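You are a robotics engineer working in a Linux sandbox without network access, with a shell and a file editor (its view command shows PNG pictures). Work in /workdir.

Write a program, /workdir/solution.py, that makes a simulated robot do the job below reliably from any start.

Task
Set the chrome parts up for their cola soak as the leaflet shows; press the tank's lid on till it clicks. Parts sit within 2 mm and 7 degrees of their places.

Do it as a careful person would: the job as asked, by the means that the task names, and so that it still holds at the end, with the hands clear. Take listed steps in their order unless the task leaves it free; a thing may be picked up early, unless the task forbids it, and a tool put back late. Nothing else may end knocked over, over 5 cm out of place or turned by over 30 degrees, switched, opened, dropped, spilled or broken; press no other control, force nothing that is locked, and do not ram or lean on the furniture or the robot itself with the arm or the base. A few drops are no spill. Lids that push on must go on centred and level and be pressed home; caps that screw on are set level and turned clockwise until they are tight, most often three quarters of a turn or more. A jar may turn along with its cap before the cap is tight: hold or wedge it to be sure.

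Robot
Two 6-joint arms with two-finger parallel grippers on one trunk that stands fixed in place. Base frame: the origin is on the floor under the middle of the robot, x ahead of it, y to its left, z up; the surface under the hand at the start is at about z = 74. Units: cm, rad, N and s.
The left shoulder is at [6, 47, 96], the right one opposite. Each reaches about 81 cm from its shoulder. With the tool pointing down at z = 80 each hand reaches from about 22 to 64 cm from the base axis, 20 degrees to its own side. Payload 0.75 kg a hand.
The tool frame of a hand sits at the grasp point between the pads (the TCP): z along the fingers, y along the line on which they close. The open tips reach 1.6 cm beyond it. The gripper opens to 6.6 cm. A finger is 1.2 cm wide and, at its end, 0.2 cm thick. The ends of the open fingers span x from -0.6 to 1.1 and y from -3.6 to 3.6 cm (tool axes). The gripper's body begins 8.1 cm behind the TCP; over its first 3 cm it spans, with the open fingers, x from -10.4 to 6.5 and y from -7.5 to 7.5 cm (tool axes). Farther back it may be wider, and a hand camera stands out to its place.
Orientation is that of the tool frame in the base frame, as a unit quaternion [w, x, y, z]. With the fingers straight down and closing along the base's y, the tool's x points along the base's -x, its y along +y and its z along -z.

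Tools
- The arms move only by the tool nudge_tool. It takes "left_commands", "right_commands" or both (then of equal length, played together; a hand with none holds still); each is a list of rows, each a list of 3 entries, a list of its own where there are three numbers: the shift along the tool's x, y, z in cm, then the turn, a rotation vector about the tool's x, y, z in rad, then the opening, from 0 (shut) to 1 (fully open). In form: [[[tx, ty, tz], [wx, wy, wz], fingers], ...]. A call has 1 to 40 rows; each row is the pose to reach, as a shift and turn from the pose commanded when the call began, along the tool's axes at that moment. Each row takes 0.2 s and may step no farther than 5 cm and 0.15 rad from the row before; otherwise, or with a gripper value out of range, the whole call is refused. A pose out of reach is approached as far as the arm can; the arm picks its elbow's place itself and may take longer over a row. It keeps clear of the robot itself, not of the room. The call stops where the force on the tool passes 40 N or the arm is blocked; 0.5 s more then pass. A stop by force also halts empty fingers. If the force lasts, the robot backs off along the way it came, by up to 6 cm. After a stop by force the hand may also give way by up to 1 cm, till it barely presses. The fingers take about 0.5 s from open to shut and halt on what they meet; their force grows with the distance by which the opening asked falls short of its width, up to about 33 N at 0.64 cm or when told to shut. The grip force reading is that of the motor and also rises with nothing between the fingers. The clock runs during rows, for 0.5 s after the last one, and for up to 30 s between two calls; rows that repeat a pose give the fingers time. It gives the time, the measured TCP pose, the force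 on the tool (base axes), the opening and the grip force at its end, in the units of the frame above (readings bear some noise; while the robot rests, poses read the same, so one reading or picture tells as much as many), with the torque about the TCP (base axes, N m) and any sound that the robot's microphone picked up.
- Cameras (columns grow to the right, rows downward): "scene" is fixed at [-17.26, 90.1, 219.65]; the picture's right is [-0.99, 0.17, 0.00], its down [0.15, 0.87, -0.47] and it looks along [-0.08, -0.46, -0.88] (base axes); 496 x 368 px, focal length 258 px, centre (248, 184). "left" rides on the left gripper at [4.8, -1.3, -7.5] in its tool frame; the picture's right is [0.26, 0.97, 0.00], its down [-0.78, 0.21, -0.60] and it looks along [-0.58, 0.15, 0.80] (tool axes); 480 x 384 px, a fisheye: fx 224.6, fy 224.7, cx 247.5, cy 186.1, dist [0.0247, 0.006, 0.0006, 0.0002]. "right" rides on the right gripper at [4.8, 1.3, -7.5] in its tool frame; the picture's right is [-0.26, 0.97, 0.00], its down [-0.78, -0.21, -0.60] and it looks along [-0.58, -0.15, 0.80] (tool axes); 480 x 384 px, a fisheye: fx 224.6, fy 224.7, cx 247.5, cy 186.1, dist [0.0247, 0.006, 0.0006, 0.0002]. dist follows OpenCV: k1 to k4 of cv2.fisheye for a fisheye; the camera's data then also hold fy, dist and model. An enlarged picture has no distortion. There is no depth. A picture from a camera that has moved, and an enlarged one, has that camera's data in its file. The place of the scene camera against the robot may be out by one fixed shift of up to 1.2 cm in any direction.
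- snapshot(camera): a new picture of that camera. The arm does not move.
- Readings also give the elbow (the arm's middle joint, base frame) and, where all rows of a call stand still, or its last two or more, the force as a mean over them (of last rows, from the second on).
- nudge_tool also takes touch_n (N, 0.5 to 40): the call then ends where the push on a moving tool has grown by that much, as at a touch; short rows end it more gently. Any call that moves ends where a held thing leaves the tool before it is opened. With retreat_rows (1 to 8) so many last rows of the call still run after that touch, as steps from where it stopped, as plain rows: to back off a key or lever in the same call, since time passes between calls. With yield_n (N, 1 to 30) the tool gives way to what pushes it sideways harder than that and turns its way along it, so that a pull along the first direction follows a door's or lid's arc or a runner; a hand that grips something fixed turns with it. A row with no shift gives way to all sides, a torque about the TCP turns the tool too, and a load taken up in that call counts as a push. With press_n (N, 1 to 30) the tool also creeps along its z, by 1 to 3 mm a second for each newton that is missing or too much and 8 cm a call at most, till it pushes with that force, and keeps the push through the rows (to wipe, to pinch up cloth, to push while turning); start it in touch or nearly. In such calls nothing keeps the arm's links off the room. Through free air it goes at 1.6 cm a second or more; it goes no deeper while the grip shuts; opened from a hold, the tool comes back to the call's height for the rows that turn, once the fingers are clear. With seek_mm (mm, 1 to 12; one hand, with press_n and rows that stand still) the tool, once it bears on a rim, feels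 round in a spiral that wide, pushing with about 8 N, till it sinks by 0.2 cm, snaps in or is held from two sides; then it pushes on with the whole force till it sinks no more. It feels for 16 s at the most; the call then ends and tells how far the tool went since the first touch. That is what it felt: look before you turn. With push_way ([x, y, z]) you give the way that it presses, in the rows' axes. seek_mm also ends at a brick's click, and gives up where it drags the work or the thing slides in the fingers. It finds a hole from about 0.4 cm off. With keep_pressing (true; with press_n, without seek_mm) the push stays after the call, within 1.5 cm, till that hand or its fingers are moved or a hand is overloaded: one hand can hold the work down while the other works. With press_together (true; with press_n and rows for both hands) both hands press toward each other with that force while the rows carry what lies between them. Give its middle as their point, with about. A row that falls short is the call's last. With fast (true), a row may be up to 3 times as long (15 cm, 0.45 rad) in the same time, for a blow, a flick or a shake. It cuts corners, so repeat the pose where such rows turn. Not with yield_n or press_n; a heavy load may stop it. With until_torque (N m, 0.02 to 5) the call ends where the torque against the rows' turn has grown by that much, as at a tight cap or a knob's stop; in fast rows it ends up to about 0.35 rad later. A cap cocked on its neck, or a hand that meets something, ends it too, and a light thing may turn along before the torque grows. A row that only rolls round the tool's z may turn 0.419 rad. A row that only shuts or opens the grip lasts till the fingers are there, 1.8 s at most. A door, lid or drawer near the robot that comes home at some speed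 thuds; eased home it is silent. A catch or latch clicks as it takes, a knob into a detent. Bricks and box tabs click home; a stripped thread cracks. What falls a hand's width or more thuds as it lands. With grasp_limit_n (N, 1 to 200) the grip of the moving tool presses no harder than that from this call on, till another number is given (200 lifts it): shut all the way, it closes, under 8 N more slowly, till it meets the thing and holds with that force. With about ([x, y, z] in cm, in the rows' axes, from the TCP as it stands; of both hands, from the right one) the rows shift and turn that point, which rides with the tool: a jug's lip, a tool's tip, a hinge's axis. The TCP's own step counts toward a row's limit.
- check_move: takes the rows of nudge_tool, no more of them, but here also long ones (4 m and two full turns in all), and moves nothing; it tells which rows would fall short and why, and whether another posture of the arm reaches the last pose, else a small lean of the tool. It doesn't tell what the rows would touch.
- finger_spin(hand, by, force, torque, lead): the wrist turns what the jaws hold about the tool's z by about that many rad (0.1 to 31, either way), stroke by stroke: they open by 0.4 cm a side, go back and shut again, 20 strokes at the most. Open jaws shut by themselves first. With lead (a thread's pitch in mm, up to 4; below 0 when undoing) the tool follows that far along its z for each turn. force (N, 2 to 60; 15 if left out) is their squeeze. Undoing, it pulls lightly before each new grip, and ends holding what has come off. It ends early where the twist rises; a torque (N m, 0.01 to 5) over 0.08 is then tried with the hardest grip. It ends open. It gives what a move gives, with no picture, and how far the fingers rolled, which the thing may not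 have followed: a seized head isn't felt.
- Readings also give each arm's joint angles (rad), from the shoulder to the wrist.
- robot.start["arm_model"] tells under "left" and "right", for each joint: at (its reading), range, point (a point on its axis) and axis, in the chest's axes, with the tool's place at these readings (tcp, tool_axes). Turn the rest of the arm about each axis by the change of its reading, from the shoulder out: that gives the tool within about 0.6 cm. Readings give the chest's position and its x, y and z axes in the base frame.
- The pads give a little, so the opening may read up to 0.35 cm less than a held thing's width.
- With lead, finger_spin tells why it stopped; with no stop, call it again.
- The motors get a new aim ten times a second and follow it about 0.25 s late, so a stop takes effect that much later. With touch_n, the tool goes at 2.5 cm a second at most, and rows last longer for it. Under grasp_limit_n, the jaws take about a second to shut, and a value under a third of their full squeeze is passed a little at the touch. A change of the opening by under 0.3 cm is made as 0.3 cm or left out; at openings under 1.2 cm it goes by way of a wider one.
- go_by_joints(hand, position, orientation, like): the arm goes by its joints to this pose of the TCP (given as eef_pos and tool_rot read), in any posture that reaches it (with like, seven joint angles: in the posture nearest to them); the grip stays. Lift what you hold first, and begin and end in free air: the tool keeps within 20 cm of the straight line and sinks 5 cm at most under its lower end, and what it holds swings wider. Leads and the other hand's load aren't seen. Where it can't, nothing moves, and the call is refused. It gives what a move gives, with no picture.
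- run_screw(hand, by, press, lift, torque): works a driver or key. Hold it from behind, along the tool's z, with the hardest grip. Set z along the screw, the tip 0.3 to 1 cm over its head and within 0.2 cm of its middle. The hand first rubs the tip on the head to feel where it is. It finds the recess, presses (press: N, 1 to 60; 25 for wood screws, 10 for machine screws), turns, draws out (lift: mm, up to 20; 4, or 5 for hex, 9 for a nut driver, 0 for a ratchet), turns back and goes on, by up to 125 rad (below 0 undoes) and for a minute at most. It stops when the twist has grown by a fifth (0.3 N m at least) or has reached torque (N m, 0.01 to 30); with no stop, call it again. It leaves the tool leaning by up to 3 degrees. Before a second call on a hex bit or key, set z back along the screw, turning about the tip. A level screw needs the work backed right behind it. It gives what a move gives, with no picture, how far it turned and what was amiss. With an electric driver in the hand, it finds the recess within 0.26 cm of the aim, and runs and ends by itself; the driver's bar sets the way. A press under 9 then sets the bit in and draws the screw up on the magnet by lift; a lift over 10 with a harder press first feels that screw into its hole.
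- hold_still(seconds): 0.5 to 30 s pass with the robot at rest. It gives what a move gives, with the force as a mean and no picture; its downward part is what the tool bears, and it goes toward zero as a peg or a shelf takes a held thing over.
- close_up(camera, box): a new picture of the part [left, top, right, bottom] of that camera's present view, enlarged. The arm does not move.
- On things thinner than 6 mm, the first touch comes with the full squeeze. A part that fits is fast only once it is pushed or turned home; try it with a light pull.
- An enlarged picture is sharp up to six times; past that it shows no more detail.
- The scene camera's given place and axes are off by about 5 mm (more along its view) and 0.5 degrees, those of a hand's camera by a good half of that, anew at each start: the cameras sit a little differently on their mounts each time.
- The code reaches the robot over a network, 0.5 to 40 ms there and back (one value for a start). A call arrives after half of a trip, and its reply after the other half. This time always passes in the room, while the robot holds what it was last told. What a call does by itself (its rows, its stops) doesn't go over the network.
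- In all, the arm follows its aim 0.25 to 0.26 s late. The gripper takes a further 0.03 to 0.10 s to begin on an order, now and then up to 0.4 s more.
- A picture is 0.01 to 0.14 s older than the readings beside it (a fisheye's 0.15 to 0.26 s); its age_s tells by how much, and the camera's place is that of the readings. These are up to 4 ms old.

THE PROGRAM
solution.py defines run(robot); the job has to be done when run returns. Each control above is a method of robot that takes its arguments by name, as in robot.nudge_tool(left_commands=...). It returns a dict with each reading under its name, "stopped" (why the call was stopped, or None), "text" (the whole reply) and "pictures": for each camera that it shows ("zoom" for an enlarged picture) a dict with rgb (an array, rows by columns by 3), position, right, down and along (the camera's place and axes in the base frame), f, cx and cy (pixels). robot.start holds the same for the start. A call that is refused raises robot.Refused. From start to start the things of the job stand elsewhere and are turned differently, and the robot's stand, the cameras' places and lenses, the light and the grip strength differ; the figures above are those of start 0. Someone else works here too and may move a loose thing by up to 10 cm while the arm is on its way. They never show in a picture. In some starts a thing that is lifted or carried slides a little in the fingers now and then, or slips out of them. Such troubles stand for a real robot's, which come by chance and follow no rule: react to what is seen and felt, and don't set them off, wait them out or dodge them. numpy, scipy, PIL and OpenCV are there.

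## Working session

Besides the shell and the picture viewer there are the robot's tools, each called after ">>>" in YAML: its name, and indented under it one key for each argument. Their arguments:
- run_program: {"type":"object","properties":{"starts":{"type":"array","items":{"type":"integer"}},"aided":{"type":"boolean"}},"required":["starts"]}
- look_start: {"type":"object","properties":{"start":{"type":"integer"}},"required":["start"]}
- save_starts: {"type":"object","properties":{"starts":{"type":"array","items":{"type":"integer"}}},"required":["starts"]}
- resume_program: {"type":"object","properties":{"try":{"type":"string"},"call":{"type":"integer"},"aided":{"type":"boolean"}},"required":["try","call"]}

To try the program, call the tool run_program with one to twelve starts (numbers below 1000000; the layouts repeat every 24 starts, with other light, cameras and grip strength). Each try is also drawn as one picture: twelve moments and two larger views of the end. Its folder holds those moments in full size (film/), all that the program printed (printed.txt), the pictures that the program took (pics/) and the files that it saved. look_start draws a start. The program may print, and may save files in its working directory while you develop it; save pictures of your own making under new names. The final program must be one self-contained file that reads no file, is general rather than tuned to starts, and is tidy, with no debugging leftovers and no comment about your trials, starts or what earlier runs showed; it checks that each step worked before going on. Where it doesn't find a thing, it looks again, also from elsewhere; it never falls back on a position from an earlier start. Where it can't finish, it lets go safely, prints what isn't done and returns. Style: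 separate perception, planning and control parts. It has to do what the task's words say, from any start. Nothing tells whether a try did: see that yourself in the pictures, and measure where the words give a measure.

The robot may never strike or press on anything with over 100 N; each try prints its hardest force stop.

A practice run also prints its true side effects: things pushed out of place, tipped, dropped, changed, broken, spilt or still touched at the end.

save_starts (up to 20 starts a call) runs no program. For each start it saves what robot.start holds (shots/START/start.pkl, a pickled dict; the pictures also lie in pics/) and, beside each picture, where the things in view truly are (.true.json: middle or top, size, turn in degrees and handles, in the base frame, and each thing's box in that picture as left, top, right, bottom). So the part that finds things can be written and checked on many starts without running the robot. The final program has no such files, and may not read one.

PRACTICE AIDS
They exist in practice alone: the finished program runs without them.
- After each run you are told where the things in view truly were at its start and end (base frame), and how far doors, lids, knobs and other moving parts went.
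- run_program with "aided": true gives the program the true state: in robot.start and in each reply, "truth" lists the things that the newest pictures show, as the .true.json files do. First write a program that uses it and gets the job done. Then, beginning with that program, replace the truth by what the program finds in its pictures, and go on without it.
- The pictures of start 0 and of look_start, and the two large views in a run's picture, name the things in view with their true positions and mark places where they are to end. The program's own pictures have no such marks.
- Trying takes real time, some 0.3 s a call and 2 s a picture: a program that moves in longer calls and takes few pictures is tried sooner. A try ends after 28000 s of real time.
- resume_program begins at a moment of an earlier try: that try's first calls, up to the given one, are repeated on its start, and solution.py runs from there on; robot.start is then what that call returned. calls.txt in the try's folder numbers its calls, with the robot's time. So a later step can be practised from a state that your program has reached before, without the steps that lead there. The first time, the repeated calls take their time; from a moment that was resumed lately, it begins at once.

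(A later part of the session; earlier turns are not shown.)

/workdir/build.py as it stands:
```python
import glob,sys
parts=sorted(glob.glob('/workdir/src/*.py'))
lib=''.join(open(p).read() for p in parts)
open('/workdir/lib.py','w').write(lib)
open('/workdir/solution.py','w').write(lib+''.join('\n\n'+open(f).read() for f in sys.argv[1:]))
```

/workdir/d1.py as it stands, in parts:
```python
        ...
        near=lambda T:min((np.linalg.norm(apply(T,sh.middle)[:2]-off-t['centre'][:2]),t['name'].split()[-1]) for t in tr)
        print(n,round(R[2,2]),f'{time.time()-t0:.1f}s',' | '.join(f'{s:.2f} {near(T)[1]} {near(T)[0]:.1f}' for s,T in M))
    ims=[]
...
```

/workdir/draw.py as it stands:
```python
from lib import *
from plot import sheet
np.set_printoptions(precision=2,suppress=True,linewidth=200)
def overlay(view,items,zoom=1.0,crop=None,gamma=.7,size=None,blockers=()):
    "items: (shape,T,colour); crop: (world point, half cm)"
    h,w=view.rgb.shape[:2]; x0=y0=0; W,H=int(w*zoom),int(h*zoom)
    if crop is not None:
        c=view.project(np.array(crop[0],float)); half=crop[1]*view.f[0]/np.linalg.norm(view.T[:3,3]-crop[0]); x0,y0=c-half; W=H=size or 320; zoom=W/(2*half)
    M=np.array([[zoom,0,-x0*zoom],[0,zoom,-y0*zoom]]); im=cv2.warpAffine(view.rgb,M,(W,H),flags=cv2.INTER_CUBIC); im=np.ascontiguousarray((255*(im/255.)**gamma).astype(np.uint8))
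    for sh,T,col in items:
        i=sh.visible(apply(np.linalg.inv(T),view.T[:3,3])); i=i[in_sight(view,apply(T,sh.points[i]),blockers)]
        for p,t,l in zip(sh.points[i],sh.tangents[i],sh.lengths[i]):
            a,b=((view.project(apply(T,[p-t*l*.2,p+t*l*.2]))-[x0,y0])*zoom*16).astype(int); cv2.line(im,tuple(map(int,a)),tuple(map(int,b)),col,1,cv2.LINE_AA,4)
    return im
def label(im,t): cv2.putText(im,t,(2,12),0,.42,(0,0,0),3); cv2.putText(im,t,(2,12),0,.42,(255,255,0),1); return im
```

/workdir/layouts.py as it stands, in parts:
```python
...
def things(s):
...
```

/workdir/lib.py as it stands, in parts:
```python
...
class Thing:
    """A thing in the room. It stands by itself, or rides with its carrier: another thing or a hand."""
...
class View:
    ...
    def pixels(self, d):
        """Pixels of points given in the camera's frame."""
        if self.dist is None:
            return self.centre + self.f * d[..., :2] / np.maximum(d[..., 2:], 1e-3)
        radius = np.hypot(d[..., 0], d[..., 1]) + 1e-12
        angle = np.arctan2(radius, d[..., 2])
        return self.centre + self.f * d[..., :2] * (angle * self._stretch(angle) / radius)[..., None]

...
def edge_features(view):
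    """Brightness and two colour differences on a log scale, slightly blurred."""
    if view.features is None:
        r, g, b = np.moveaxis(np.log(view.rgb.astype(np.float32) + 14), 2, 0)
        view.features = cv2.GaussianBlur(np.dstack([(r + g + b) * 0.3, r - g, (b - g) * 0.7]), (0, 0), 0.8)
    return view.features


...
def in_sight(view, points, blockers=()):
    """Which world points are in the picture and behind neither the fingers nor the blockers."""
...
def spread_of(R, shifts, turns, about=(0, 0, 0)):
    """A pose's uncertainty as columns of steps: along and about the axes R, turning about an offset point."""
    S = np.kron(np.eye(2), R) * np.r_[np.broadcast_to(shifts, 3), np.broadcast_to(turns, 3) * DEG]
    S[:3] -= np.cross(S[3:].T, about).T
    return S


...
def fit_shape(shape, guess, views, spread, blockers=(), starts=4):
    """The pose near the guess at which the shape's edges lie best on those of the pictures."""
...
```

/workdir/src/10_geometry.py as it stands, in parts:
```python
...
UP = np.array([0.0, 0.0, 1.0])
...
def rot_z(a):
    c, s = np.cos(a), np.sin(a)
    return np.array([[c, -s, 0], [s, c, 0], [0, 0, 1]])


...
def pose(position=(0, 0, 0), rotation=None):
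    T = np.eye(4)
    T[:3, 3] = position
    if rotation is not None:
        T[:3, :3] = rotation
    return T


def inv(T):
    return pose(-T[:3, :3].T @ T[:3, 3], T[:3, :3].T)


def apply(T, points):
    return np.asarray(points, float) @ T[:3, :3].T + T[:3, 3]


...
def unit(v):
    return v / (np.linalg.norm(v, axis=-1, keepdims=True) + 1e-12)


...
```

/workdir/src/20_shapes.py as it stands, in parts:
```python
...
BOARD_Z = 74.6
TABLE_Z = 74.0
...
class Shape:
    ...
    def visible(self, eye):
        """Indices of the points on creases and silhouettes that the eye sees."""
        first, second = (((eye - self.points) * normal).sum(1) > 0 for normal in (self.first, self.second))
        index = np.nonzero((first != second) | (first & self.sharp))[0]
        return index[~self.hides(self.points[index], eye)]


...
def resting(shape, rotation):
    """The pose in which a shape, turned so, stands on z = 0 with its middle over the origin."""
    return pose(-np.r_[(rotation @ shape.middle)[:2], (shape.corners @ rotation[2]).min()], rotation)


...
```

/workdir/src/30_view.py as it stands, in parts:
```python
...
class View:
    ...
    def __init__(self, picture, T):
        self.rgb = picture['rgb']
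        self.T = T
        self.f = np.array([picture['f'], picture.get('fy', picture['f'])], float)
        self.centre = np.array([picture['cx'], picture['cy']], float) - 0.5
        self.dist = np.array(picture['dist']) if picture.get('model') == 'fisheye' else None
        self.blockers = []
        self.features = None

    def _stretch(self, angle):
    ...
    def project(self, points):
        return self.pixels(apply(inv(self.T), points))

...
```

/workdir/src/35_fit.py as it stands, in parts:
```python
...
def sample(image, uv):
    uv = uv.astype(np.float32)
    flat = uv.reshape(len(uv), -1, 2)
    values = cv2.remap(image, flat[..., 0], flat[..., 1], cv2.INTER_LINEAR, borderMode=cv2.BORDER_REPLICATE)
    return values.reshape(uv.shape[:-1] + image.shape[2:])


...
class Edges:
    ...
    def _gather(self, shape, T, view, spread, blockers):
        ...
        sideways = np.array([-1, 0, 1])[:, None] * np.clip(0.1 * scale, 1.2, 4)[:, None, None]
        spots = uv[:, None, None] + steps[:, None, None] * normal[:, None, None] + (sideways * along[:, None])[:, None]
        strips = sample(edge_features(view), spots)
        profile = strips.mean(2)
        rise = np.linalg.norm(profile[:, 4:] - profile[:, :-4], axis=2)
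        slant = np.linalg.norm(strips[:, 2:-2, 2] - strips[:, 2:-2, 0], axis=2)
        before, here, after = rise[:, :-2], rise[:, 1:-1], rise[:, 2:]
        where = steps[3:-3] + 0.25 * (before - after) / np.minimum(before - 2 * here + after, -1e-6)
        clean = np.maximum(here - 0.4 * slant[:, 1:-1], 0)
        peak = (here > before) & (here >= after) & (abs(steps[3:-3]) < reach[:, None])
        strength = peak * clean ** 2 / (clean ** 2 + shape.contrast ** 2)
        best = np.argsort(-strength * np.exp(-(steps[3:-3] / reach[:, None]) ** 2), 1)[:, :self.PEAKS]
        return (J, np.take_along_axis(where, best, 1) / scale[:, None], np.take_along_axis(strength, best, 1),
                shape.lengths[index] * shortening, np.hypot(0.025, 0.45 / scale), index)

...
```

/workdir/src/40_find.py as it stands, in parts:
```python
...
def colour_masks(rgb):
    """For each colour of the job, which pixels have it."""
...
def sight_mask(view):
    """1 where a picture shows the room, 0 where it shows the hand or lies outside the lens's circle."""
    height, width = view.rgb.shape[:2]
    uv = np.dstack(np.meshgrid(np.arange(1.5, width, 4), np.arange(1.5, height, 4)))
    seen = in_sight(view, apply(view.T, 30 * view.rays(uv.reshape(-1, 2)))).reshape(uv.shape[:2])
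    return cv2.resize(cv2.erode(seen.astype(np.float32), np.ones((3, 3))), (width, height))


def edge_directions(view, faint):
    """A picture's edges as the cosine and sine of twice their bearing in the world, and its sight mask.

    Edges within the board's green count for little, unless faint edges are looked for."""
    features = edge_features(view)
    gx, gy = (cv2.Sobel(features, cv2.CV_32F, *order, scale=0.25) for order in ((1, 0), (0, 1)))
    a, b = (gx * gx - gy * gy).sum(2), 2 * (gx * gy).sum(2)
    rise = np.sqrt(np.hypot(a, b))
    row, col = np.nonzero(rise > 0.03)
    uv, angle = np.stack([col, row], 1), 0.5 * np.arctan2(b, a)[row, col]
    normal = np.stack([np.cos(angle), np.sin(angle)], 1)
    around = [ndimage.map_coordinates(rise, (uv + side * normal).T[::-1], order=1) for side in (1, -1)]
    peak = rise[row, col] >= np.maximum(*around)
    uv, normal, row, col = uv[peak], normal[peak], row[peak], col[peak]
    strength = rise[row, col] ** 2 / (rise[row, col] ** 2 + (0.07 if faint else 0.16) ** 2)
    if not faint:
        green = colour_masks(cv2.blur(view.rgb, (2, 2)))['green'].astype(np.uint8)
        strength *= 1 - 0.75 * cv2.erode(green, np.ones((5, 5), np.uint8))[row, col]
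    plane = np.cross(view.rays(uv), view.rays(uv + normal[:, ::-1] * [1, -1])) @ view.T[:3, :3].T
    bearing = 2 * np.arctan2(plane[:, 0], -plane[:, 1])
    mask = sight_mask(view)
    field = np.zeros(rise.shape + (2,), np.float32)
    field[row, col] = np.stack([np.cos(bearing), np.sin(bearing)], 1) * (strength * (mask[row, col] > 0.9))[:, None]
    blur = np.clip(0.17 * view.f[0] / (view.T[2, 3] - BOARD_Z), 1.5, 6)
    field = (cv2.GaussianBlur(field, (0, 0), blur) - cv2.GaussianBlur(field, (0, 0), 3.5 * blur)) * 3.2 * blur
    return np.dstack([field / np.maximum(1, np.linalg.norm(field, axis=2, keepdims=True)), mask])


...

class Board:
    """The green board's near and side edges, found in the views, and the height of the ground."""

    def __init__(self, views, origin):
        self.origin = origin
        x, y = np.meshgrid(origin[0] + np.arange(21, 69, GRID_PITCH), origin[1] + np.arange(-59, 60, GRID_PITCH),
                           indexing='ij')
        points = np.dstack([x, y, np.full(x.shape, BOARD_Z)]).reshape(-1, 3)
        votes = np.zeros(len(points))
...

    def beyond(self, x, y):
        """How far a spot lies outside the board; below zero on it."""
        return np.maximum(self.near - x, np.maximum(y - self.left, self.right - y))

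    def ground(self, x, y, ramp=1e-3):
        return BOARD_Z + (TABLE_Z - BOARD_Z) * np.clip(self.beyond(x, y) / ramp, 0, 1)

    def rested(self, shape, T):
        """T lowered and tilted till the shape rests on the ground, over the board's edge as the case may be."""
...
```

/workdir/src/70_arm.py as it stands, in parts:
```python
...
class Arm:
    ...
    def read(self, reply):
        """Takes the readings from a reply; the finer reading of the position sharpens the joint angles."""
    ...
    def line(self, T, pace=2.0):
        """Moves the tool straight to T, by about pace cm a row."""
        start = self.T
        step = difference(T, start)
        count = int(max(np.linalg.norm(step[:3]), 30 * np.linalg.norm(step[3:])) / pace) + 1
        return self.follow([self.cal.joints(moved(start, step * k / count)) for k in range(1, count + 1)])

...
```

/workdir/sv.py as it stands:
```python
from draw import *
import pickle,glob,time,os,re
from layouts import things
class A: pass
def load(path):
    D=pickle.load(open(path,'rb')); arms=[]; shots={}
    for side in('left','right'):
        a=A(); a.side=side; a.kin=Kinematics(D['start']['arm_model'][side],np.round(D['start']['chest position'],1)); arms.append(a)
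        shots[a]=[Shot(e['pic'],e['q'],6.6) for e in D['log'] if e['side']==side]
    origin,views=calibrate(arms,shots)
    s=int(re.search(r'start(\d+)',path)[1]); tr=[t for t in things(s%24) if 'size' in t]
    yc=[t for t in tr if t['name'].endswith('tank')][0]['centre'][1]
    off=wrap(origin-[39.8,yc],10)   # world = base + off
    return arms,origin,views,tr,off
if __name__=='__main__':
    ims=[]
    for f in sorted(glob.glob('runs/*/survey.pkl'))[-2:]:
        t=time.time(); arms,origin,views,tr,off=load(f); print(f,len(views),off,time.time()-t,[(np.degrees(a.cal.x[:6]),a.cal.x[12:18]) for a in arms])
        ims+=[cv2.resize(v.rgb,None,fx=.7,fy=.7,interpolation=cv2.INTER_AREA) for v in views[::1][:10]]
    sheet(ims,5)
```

View /workdir/v/a.png

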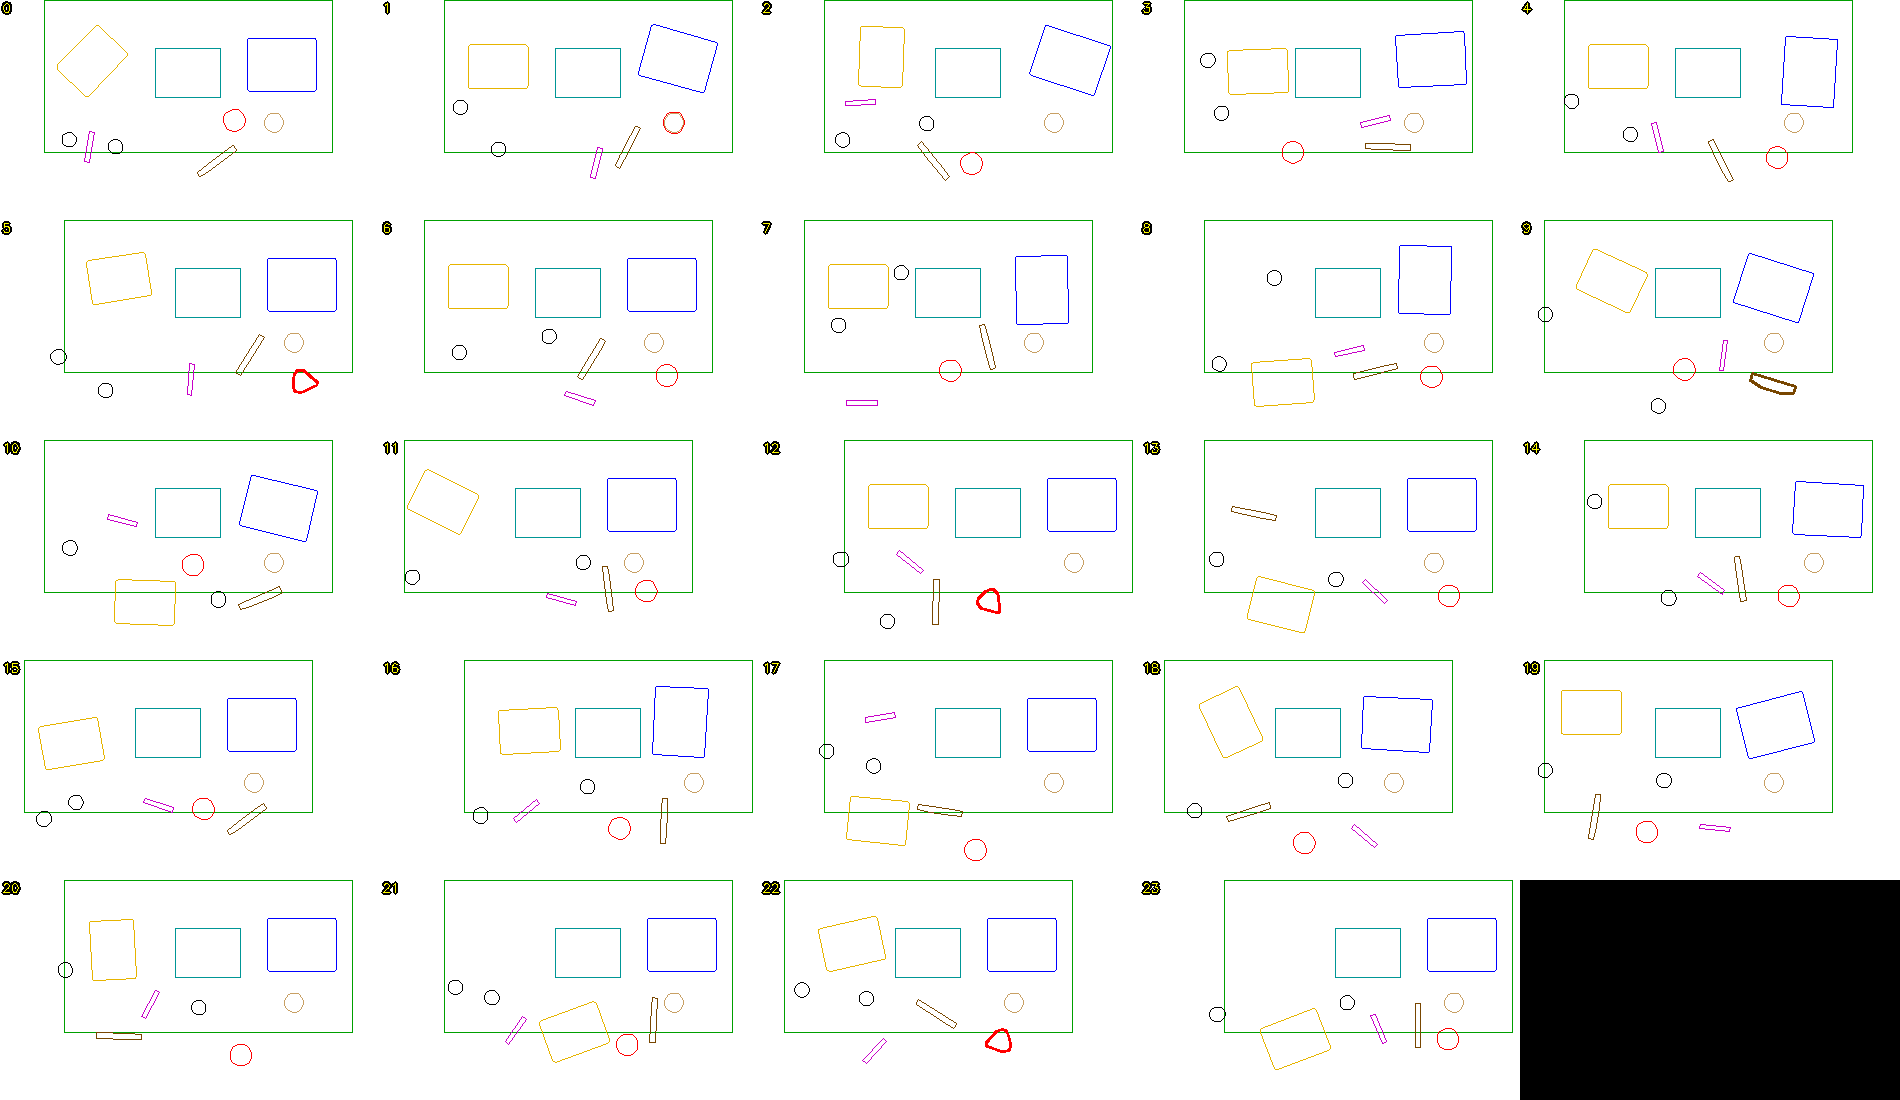

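```bash
cd /workdir && python3 - <<'E'
s=open('src/40_find.py').read()
a=s.index('def edge_directions'); b=s.index('class Board')
new='''def edge_directions(view, mask, faint):
    """A picture's edges as the cosine and sine of twice their bearing in the world.

    Edges within the board's green count for little, unless faint edges are looked for."""
    features = edge_features(view)
    gx, gy = (cv2.Sobel(features, cv2.CV_32F, *order, scale=0.25) for order in ((1, 0), (0, 1)))
    a, b = (gx * gx - gy * gy).sum(2), 2 * (gx * gy).sum(2)
    rise = np.sqrt(np.hypot(a, b))
    row, col = np.nonzero(rise > 0.03)
    uv, angle = np.stack([col, row], 1), 0.5 * np.arctan2(b, a)[row, col]
    normal = np.stack([np.cos(angle), np.sin(angle)], 1)
    around = [ndimage.map_coordinates(rise, (uv + side * normal).T[::-1], order=1) for side in (1, -1)]
    peak = rise[row, col] >= np.maximum(*around)
    uv, normal, row, col = uv[peak], normal[peak], row[peak], col[peak]
    strength = rise[row, col] ** 2 / (rise[row, col] ** 2 + (0.07 if faint else 0.16) ** 2)
    if not faint:
        green = colour_masks(cv2.blur(view.rgb, (2, 2)))['green'].astype(np.uint8)
        strength *= 1 - 0.75 * cv2.erode(green, np.ones((5, 5), np.uint8))[row, col]
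    plane = np.cross(view.rays(uv), view.rays(uv + normal[:, ::-1] * [1, -1])) @ view.T[:3, :3].T
    bearing = 2 * np.arctan2(plane[:, 0], -plane[:, 1])
    field = np.zeros(rise.shape + (2,), np.float32)
    field[row, col] = np.stack([np.cos(bearing), np.sin(bearing)], 1) * (strength * (mask[row, col] > 0.9))[:, None]
    blur = np.clip(0.17 * view.f[0] / (view.T[2, 3] - BOARD_Z), 1.5, 6)
    field = (cv2.GaussianBlur(field, (0, 0), blur) - cv2.GaussianBlur(field, (0, 0), 3.5 * blur)) * 3.2 * blur
    return field / np.maximum(1, np.linalg.norm(field, axis=2, keepdims=True))


class Overhead:
    """Several views merged as seen from above, at any height over the ground."""

    CELL = 0.25

    def __init__(self, views, board):
        self.views, self.masks = views, [sight_mask(view) for view in views]
        x, y = np.meshgrid(np.arange(20, board.near + 34, self.CELL),
                           np.arange(board.right - 3, board.left + 10, self.CELL), indexing='ij')
        self.spots = np.dstack([x, y, board.ground(x, y, 3)])
        self.edges = {faint: [edge_directions(view, mask, faint) for view, mask in zip(views, self.masks)]
                      for faint in (False, True)}
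        self.colours = [colour_masks(cv2.blur(view.rgb, (2, 2))) for view in views]
        self.layers = {}

    def merge(self, images, height):
        points = (self.spots + height * UP).astype(np.float32)
        total = 0
        for view, mask, image in zip(self.views, self.masks, images):
            rays = points - view.T[:3, 3].astype(np.float32)
            uv = view.pixels(rays @ view.T[:3, :3].astype(np.float32)).astype(np.float32)
            values = cv2.remap(np.dstack([np.atleast_3d(image) * mask[..., None], mask]), uv, None, cv2.INTER_LINEAR)
            total += values * np.clip(-unit(rays)[..., 2:] * 2.5 - 1.3, 0, 1)
        return total[..., :-1] / (total[..., -1:] + 0.25)

    def layer(self, level, faint):
        if (level, faint) not in self.layers:
            self.layers[level, faint] = self.merge(self.edges[faint], level * 0.5)
        return self.layers[level, faint]

    def coloured(self, colour, height):
        """The spots near which the colour shows at that height."""
        share = self.merge([masks[colour] for masks in self.colours], height)[..., 0]
        return ndimage.maximum_filter(ndimage.uniform_filter(share, 3), 11) > 0.3

    def matches(self, kind, rest, free, count):
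        """The best poses of a thing that rests in a given way, among the spots that are free."""
        shape, rest = kind.shape, resting(kind.body, rest)
        index = shape.visible(apply(inv(rest), [0.01, 0.02, 40]))
        points, tangents = apply(rest, shape.points[index]), shape.tangents[index] @ rest[:3, :3].T
        allowed = free & self.coloured(kind.colour, 0.8 * points[:, 2].max())
        if not allowed.any():
            return []
        weights = shape.lengths[index] * np.hypot(tangents[:, 0], tangents[:, 1])
        levels = np.round(points[:, 2] / 0.5).astype(int)
        radius = np.hypot(points[:, 0], points[:, 1]).max()
        half = int(radius / self.CELL) + 2
        window = tuple(slice(max(0, cells.min() - half), cells.max() + half) for cells in np.nonzero(allowed))
        period = kind.period if abs(rest[2, 2]) > 0.99 else 2 * np.pi
        yaws = np.linspace(0, period, int(period * radius / 0.4) + 1, endpoint=False)
        scores = np.zeros((len(yaws),) + allowed[window].shape, np.float32)
        for score, yaw in zip(scores, yaws):
            cells = np.round(points @ rot_z(yaw).T / self.CELL).astype(int) + half
            bearing = 2 * (np.arctan2(tangents[:, 1], tangents[:, 0]) + yaw)
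            for level in set(levels):
                layer = self.layer(level, kind.colour == 'glass')[window]
                for channel, part in enumerate((np.cos(bearing), np.sin(bearing))):
                    kernel = np.zeros((2 * half + 1,) * 2, np.float32)
                    np.add.at(kernel, (cells[:, 0], cells[:, 1]), part * weights * (levels == level) / weights.sum())
                    score += cv2.filter2D(layer[..., channel], -1, kernel, borderType=cv2.BORDER_CONSTANT)
        best = scores.max(0) * allowed[window]
        peaks = np.argwhere((best == ndimage.maximum_filter(best, 9)) & (best > 0.08))
        peaks = sorted(map(tuple, peaks), key=lambda cell: -best[cell])[:count]
        return [(best[cell], pose(self.spots[window][cell], rot_z(yaws[scores[:, cell[0], cell[1]].argmax()])) @ rest)
                for cell in peaks]


'''
s=s[:a]+new+s[b:]
open('src/40_find.py','w').write(s)
E
cat > src/45_detect.py <<'E'


def ground_spread(board, kind, T, shift, turn):
    """How far a thing on the ground may be from T; across the board's edge its tilt is unsure as well."""
    foot = apply(T, kind.body.corners)
    astride = np.ptp(np.sign(board.beyond(foot[:, 0], foot[:, 1]) + [[-0.8], [0.8]])) > 0
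    rise, tilt = (0.15, min(6, 15 / kind.body.radius)) if astride else (0.03, 0.4)
    tilt = tilt if T[2, 2] > 0.9 else max(tilt, 4)
    return spread_of(np.eye(3), (shift, shift, rise), (tilt, tilt, turn), T[:3, :3] @ kind.body.middle)


def clearest_views(views, shape, T, count):
    """The views that show most of a shape at a pose."""
    points = apply(T, shape.points[::4])
    return sorted(views, key=lambda view: -in_sight(view, points).mean()
                  / np.linalg.norm(view.T[:3, 3] - points.mean(0)))[:count]


def free_spots(spots, things):
    """Which spots are not covered by the things."""
    free = np.ones(spots.shape[:2], np.uint8)
    for thing in things:
        cells = (apply(thing.T, thing.kind.body.corners)[:, 1::-1] - spots[0, 0, 1::-1]) / Overhead.CELL
        cv2.fillConvexPoly(free, cv2.convexHull(np.round(cells).astype(np.int32)), 0)
    return free > 0


def candidates(overhead, board, kind, known):
    """Fitted poses at which a thing of a kind may lie, clear of the known things."""
    free = free_spots(overhead.spots, known)
    fits = []
    for rest in kind.rests:
        for score, T in overhead.matches(kind, rest, free, 5 if kind.colour == 'grey' else 2):
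            T = board.rested(kind.body, T)
            views = clearest_views(overhead.views, kind.shape, T, 4)
            fits.append(fit_shape(kind.shape, T, views, ground_spread(board, kind, T, 0.2, 15 / kind.body.radius), starts=2))
            fits[-1].score = score
    return fits
E
python3 build.py; cat > d2.py <<'E'
from sv import *
from off import *
import sys
def report(f):
    arms,origin,views,tr,off=load(f); t0=time.time(); B=Board(views,origin); O=Overhead(views,B); print(f,len(views),B.near,B.right,B.left,f'{time.time()-t0:.1f}s')
    known=[]
    for k in (rack_kind,lid_kind,funnel_kind,tank_kind,stand_kind,rim_kind,grille_kind,bumper_kind):
        t0=time.time(); F=sorted(candidates(O,B,k,known),key=lambda f:-f.quality)
        near=lambda T:min((np.linalg.norm(apply(T,k.body.middle)[:2]-off-t['centre'][:2]),t['name'].split()[-1]) for t in tr)
        print(k.name,f'{time.time()-t0:.1f}s',' | '.join(f'{f.quality:.2f} {f.score:.2f} r{f.T[2,2]:.0f} {near(f.T)[1][:4]} {near(f.T)[0]:.1f}' for f in F[:6]))
        if k.colour!='grey': known.append(Thing(k,F[0].T))
for f in sorted(glob.glob('runs/*/survey.pkl'))[-2:]: report(f)
E
python3 d2.py
```

```text
runs/015_start5/survey.pkl 14 37.62666706700392 -40.01402397515891 31.985976024841086 1.3s
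rack 5.1s 0.40 0.34 r1 rack 0.0 | 0.12 0.10 r1 rack 7.2
lid 0.9s 0.63 0.40 r1 lid 0.0 | 0.31 0.16 r1 lid 2.9
funnel 1.7s 0.40 0.27 r0 funn 0.0 | 0.11 0.10 r0 funn 2.4 | 0.08 0.08 r1 funn 4.4
tank 0.8s 0.73 0.34 r1 tank 0.0 | 0.35 0.24 r1 tank 2.8
funnel stand 0.2s 0.59 0.57 r1 stan 0.0 | 0.15 0.15 r1 rim 0.9
rim 1.6s 0.33 0.32 r-1 rim 0.2 | 0.31 0.34 r1 rim 0.1 | 0.27 0.33 r-1 rim 0.1 | 0.27 0.31 r1 rim 0.1 | 0.15 0.14 r-1 rim 10.6 | 0.14 0.18 r0 feed 8.0
grille 1.2s 0.36 0.30 r1 gril 0.0 | 0.33 0.29 r1 boar 13.8 | 0.33 0.27 r1 boar 11.2 | 0.33 0.22 r0 boar 6.0 | 0.33 0.21 r0 boar 7.8 | 0.33 0.28 r1 boar 12.5
bumper 4.4s 0.32 0.26 r1 bump 0.1 | 0.18 0.17 r0 boar 7.2 | 0.16 0.17 r-0 boar 9.0 | 0.15 0.14 r1 boar 9.7 | 0.14 0.14 r1 boar 8.1 | 0.14 0.15 r0 boar 13.8
runs/015_start9/survey.pkl 14 37.614430994714446 -29.79456098601998 42.20543901398002 1.2s
rack 5.0s 0.54 0.42 r1 rack 0.0 | 0.18 0.13 r1 rack 1.8
lid 0.9s 0.61 0.39 r1 lid 0.0 | 0.30 0.19 r1 lid 3.0
funnel 1.7s 0.43 0.53 r1 funn 0.2 | 0.15 0.11 r1 funn 3.3 | 0.14 0.08 r-1 funn 2.0 | 0.14 0.09 r1 funn 2.6
tank 0.8s 0.67 0.27 r1 tank 0.0 | 0.45 0.22 r1 tank 2.1
funnel stand 0.2s 0.52 0.52 r1 stan 0.0 | 0.19 0.16 r1 rim 0.9
rim 1.5s 0.41 0.52 r-1 rim 0.1 | 0.39 0.43 r1 rim 0.0 | 0.39 0.48 r-1 rim 0.2 | 0.36 0.43 r1 rim 0.1 | 0.25 0.23 r0 rim 0.4 | 0.21 0.18 r-0 rim 1.1
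grille 1.2s 0.48 0.45 r1 gril 0.1 | 0.37 0.38 r1 gril 1.1 | 0.30 0.29 r1 gril 2.6 | 0.29 0.22 r0 boar 7.8 | 0.28 0.22 r-0 boar 4.5 | 0.28 0.22 r-0 boar 5.8
bumper 4.4s 0.27 0.20 r-0 bump 0.5 | 0.21 0.17 r0 boar 11.3 | 0.19 0.17 r0 boar 7.5 | 0.18 0.16 r0 boar 8.9 | 0.17 0.13 r1 boar 6.2 | 0.16 0.15 r1 rim 4.3
```

```bash
cd /workdir && python3 - <<'E'
s=open('src/30_view.py').read()
s=s.replace("        self.blockers = []\n","        self.blockers = []\n        self.heed = np.ones(self.rgb.shape[:2], np.float32)\n")
open('src/30_view.py','w').write(s)
s=open('src/35_fit.py').read()
s=s.replace("        clean = np.maximum(here - 0.4 * slant[:, 1:-1], 0)\n","        clean = np.maximum(here - 0.4 * slant[:, 1:-1], 0) * sample(view.heed, spots[:, 3:-3, 1])\n")
open('src/35_fit.py','w').write(s)
s=open('src/40_find.py').read()
s=s.replace("    strength = rise[row, col] ** 2 / (rise[row, col] ** 2 + (0.07 if faint else 0.16) ** 2)\n","    strength = view.heed[row, col] / (1 + ((0.07 if faint else 0.16) / rise[row, col]) ** 2)\n")
s=s.replace('''    def beyond(self, x, y):''','''    def mute(self, view):
        """Keeps the board's own edges in a picture from being taken for those of a thing."""
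        corners = np.array([(70, self.left), (self.near, self.left), (self.near, self.right), (70, self.right)])
        border = np.vstack([np.linspace(a, b, 80) for a, b in zip(corners, corners[1:])])
        for z in (BOARD_Z, TABLE_Z):
            points = np.c_[border, np.full(len(border), z)]
            shown = apply(inv(view.T), points)[:, 2] > 2
            widths = 2 + 0.08 * view.f[0] / np.linalg.norm(points - view.T[:3, 3], axis=1)
            uv = np.round(view.project(points)).astype(int).tolist()
            for k in np.nonzero(shown[1:] & shown[:-1])[0]:
                cv2.line(view.heed, uv[k], uv[k + 1], 0, int(widths[k]))

    def beyond(self, x, y):''')
open('src/40_find.py','w').write(s)
s=open('d2.py').read()
s=s.replace("O=Overhead(views,B)","[B.mute(v) for v in views]; O=Overhead(views,B)").replace("{near(f.T)[1][:4]} {near(f.T)[0]:.1f}","{near(f.T)[1][:4]+' %.1f'%near(f.T)[0] if near(f.T)[0]<4 else f.T[:2,3].round()}")
open('d2.py','w').write(s)
E
python3 build.py; python3 d2.py
```

```text
runs/015_start5/survey.pkl 14 37.62666706700392 -40.01402397515891 31.985976024841086 1.4s
rack 5.0s 0.40 0.34 r1 rack 0.0 | 0.12 0.10 r1 [54. 17.]
lid 1.0s 0.63 0.40 r1 lid 0.0 | 0.32 0.16 r1 lid 2.8
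funnel 1.6s 0.38 0.27 r0 funn 0.0 | 0.10 0.09 r0 funn 2.4
tank 0.7s 0.73 0.34 r1 tank 0.0 | 0.35 0.24 r1 tank 2.8
funnel stand 0.2s 0.59 0.57 r1 stan 0.0 | 0.14 0.14 r1 rim 0.9
rim 1.6s 0.28 0.32 r1 rim 0.1 | 0.28 0.32 r-1 rim 0.2 | 0.27 0.33 r-1 rim 0.1 | 0.27 0.31 r1 rim 0.1 | 0.15 0.14 r-1 [50. 40.] | 0.13 0.16 r-0 rim 0.7
grille 1.2s 0.34 0.29 r1 gril 0.0 | 0.33 0.29 r1 [ 70. -17.] | 0.33 0.27 r1 [ 70. -14.] | 0.33 0.22 r0 [71. -0.] | 0.33 0.21 r0 [71.  2.] | 0.33 0.28 r1 [ 70. -15.]
bumper 4.3s 0.30 0.23 r1 bump 0.1 | 0.18 0.17 r0 [73. -3.] | 0.16 0.17 r-0 [73.  2.] | 0.15 0.14 r1 [70.  4.] | 0.14 0.14 r1 [70.  2.] | 0.14 0.15 r0 [72.  8.]
runs/015_start9/survey.pkl 14 37.614430994714446 -29.79456098601998 42.20543901398002 1.2s
rack 5.1s 0.54 0.42 r1 rack 0.0 | 0.18 0.13 r1 rack 1.8
lid 1.0s 0.61 0.39 r1 lid 0.0 | 0.30 0.19 r1 lid 3.0
funnel 1.9s 0.39 0.49 r1 funn 0.2 | 0.13 0.11 r1 funn 3.3 | 0.13 0.10 r1 funn 2.6
tank 0.8s 0.67 0.27 r1 tank 0.0 | 0.45 0.22 r1 tank 2.1
funnel stand 0.2s 0.52 0.52 r1 stan 0.0 | 0.13 0.15 r1 rim 1.2
rim 1.4s 0.39 0.48 r-1 rim 0.2 | 0.36 0.43 r1 rim 0.1 | 0.35 0.41 r1 rim 0.0 | 0.34 0.46 r-1 rim 0.1 | 0.22 0.18 r0 rim 0.4 | 0.17 0.21 r-0 rim 0.3
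grille 1.1s 0.46 0.44 r1 gril 0.1 | 0.30 0.29 r1 gril 2.6 | 0.29 0.22 r0 [71. -0.] | 0.28 0.22 r-0 [68.  6.] | 0.28 0.22 r-0 [68. 10.] | 0.27 0.21 r-0 [68. 13.]
bumper 4.4s 0.27 0.20 r-0 bump 0.1 | 0.21 0.17 r0 [72. -3.] | 0.19 0.17 r0 [73.  4.] | 0.18 0.16 r0 [72.  0.] | 0.17 0.13 r1 [70.  6.] | 0.17 0.13 r1 [70.  4.]
```

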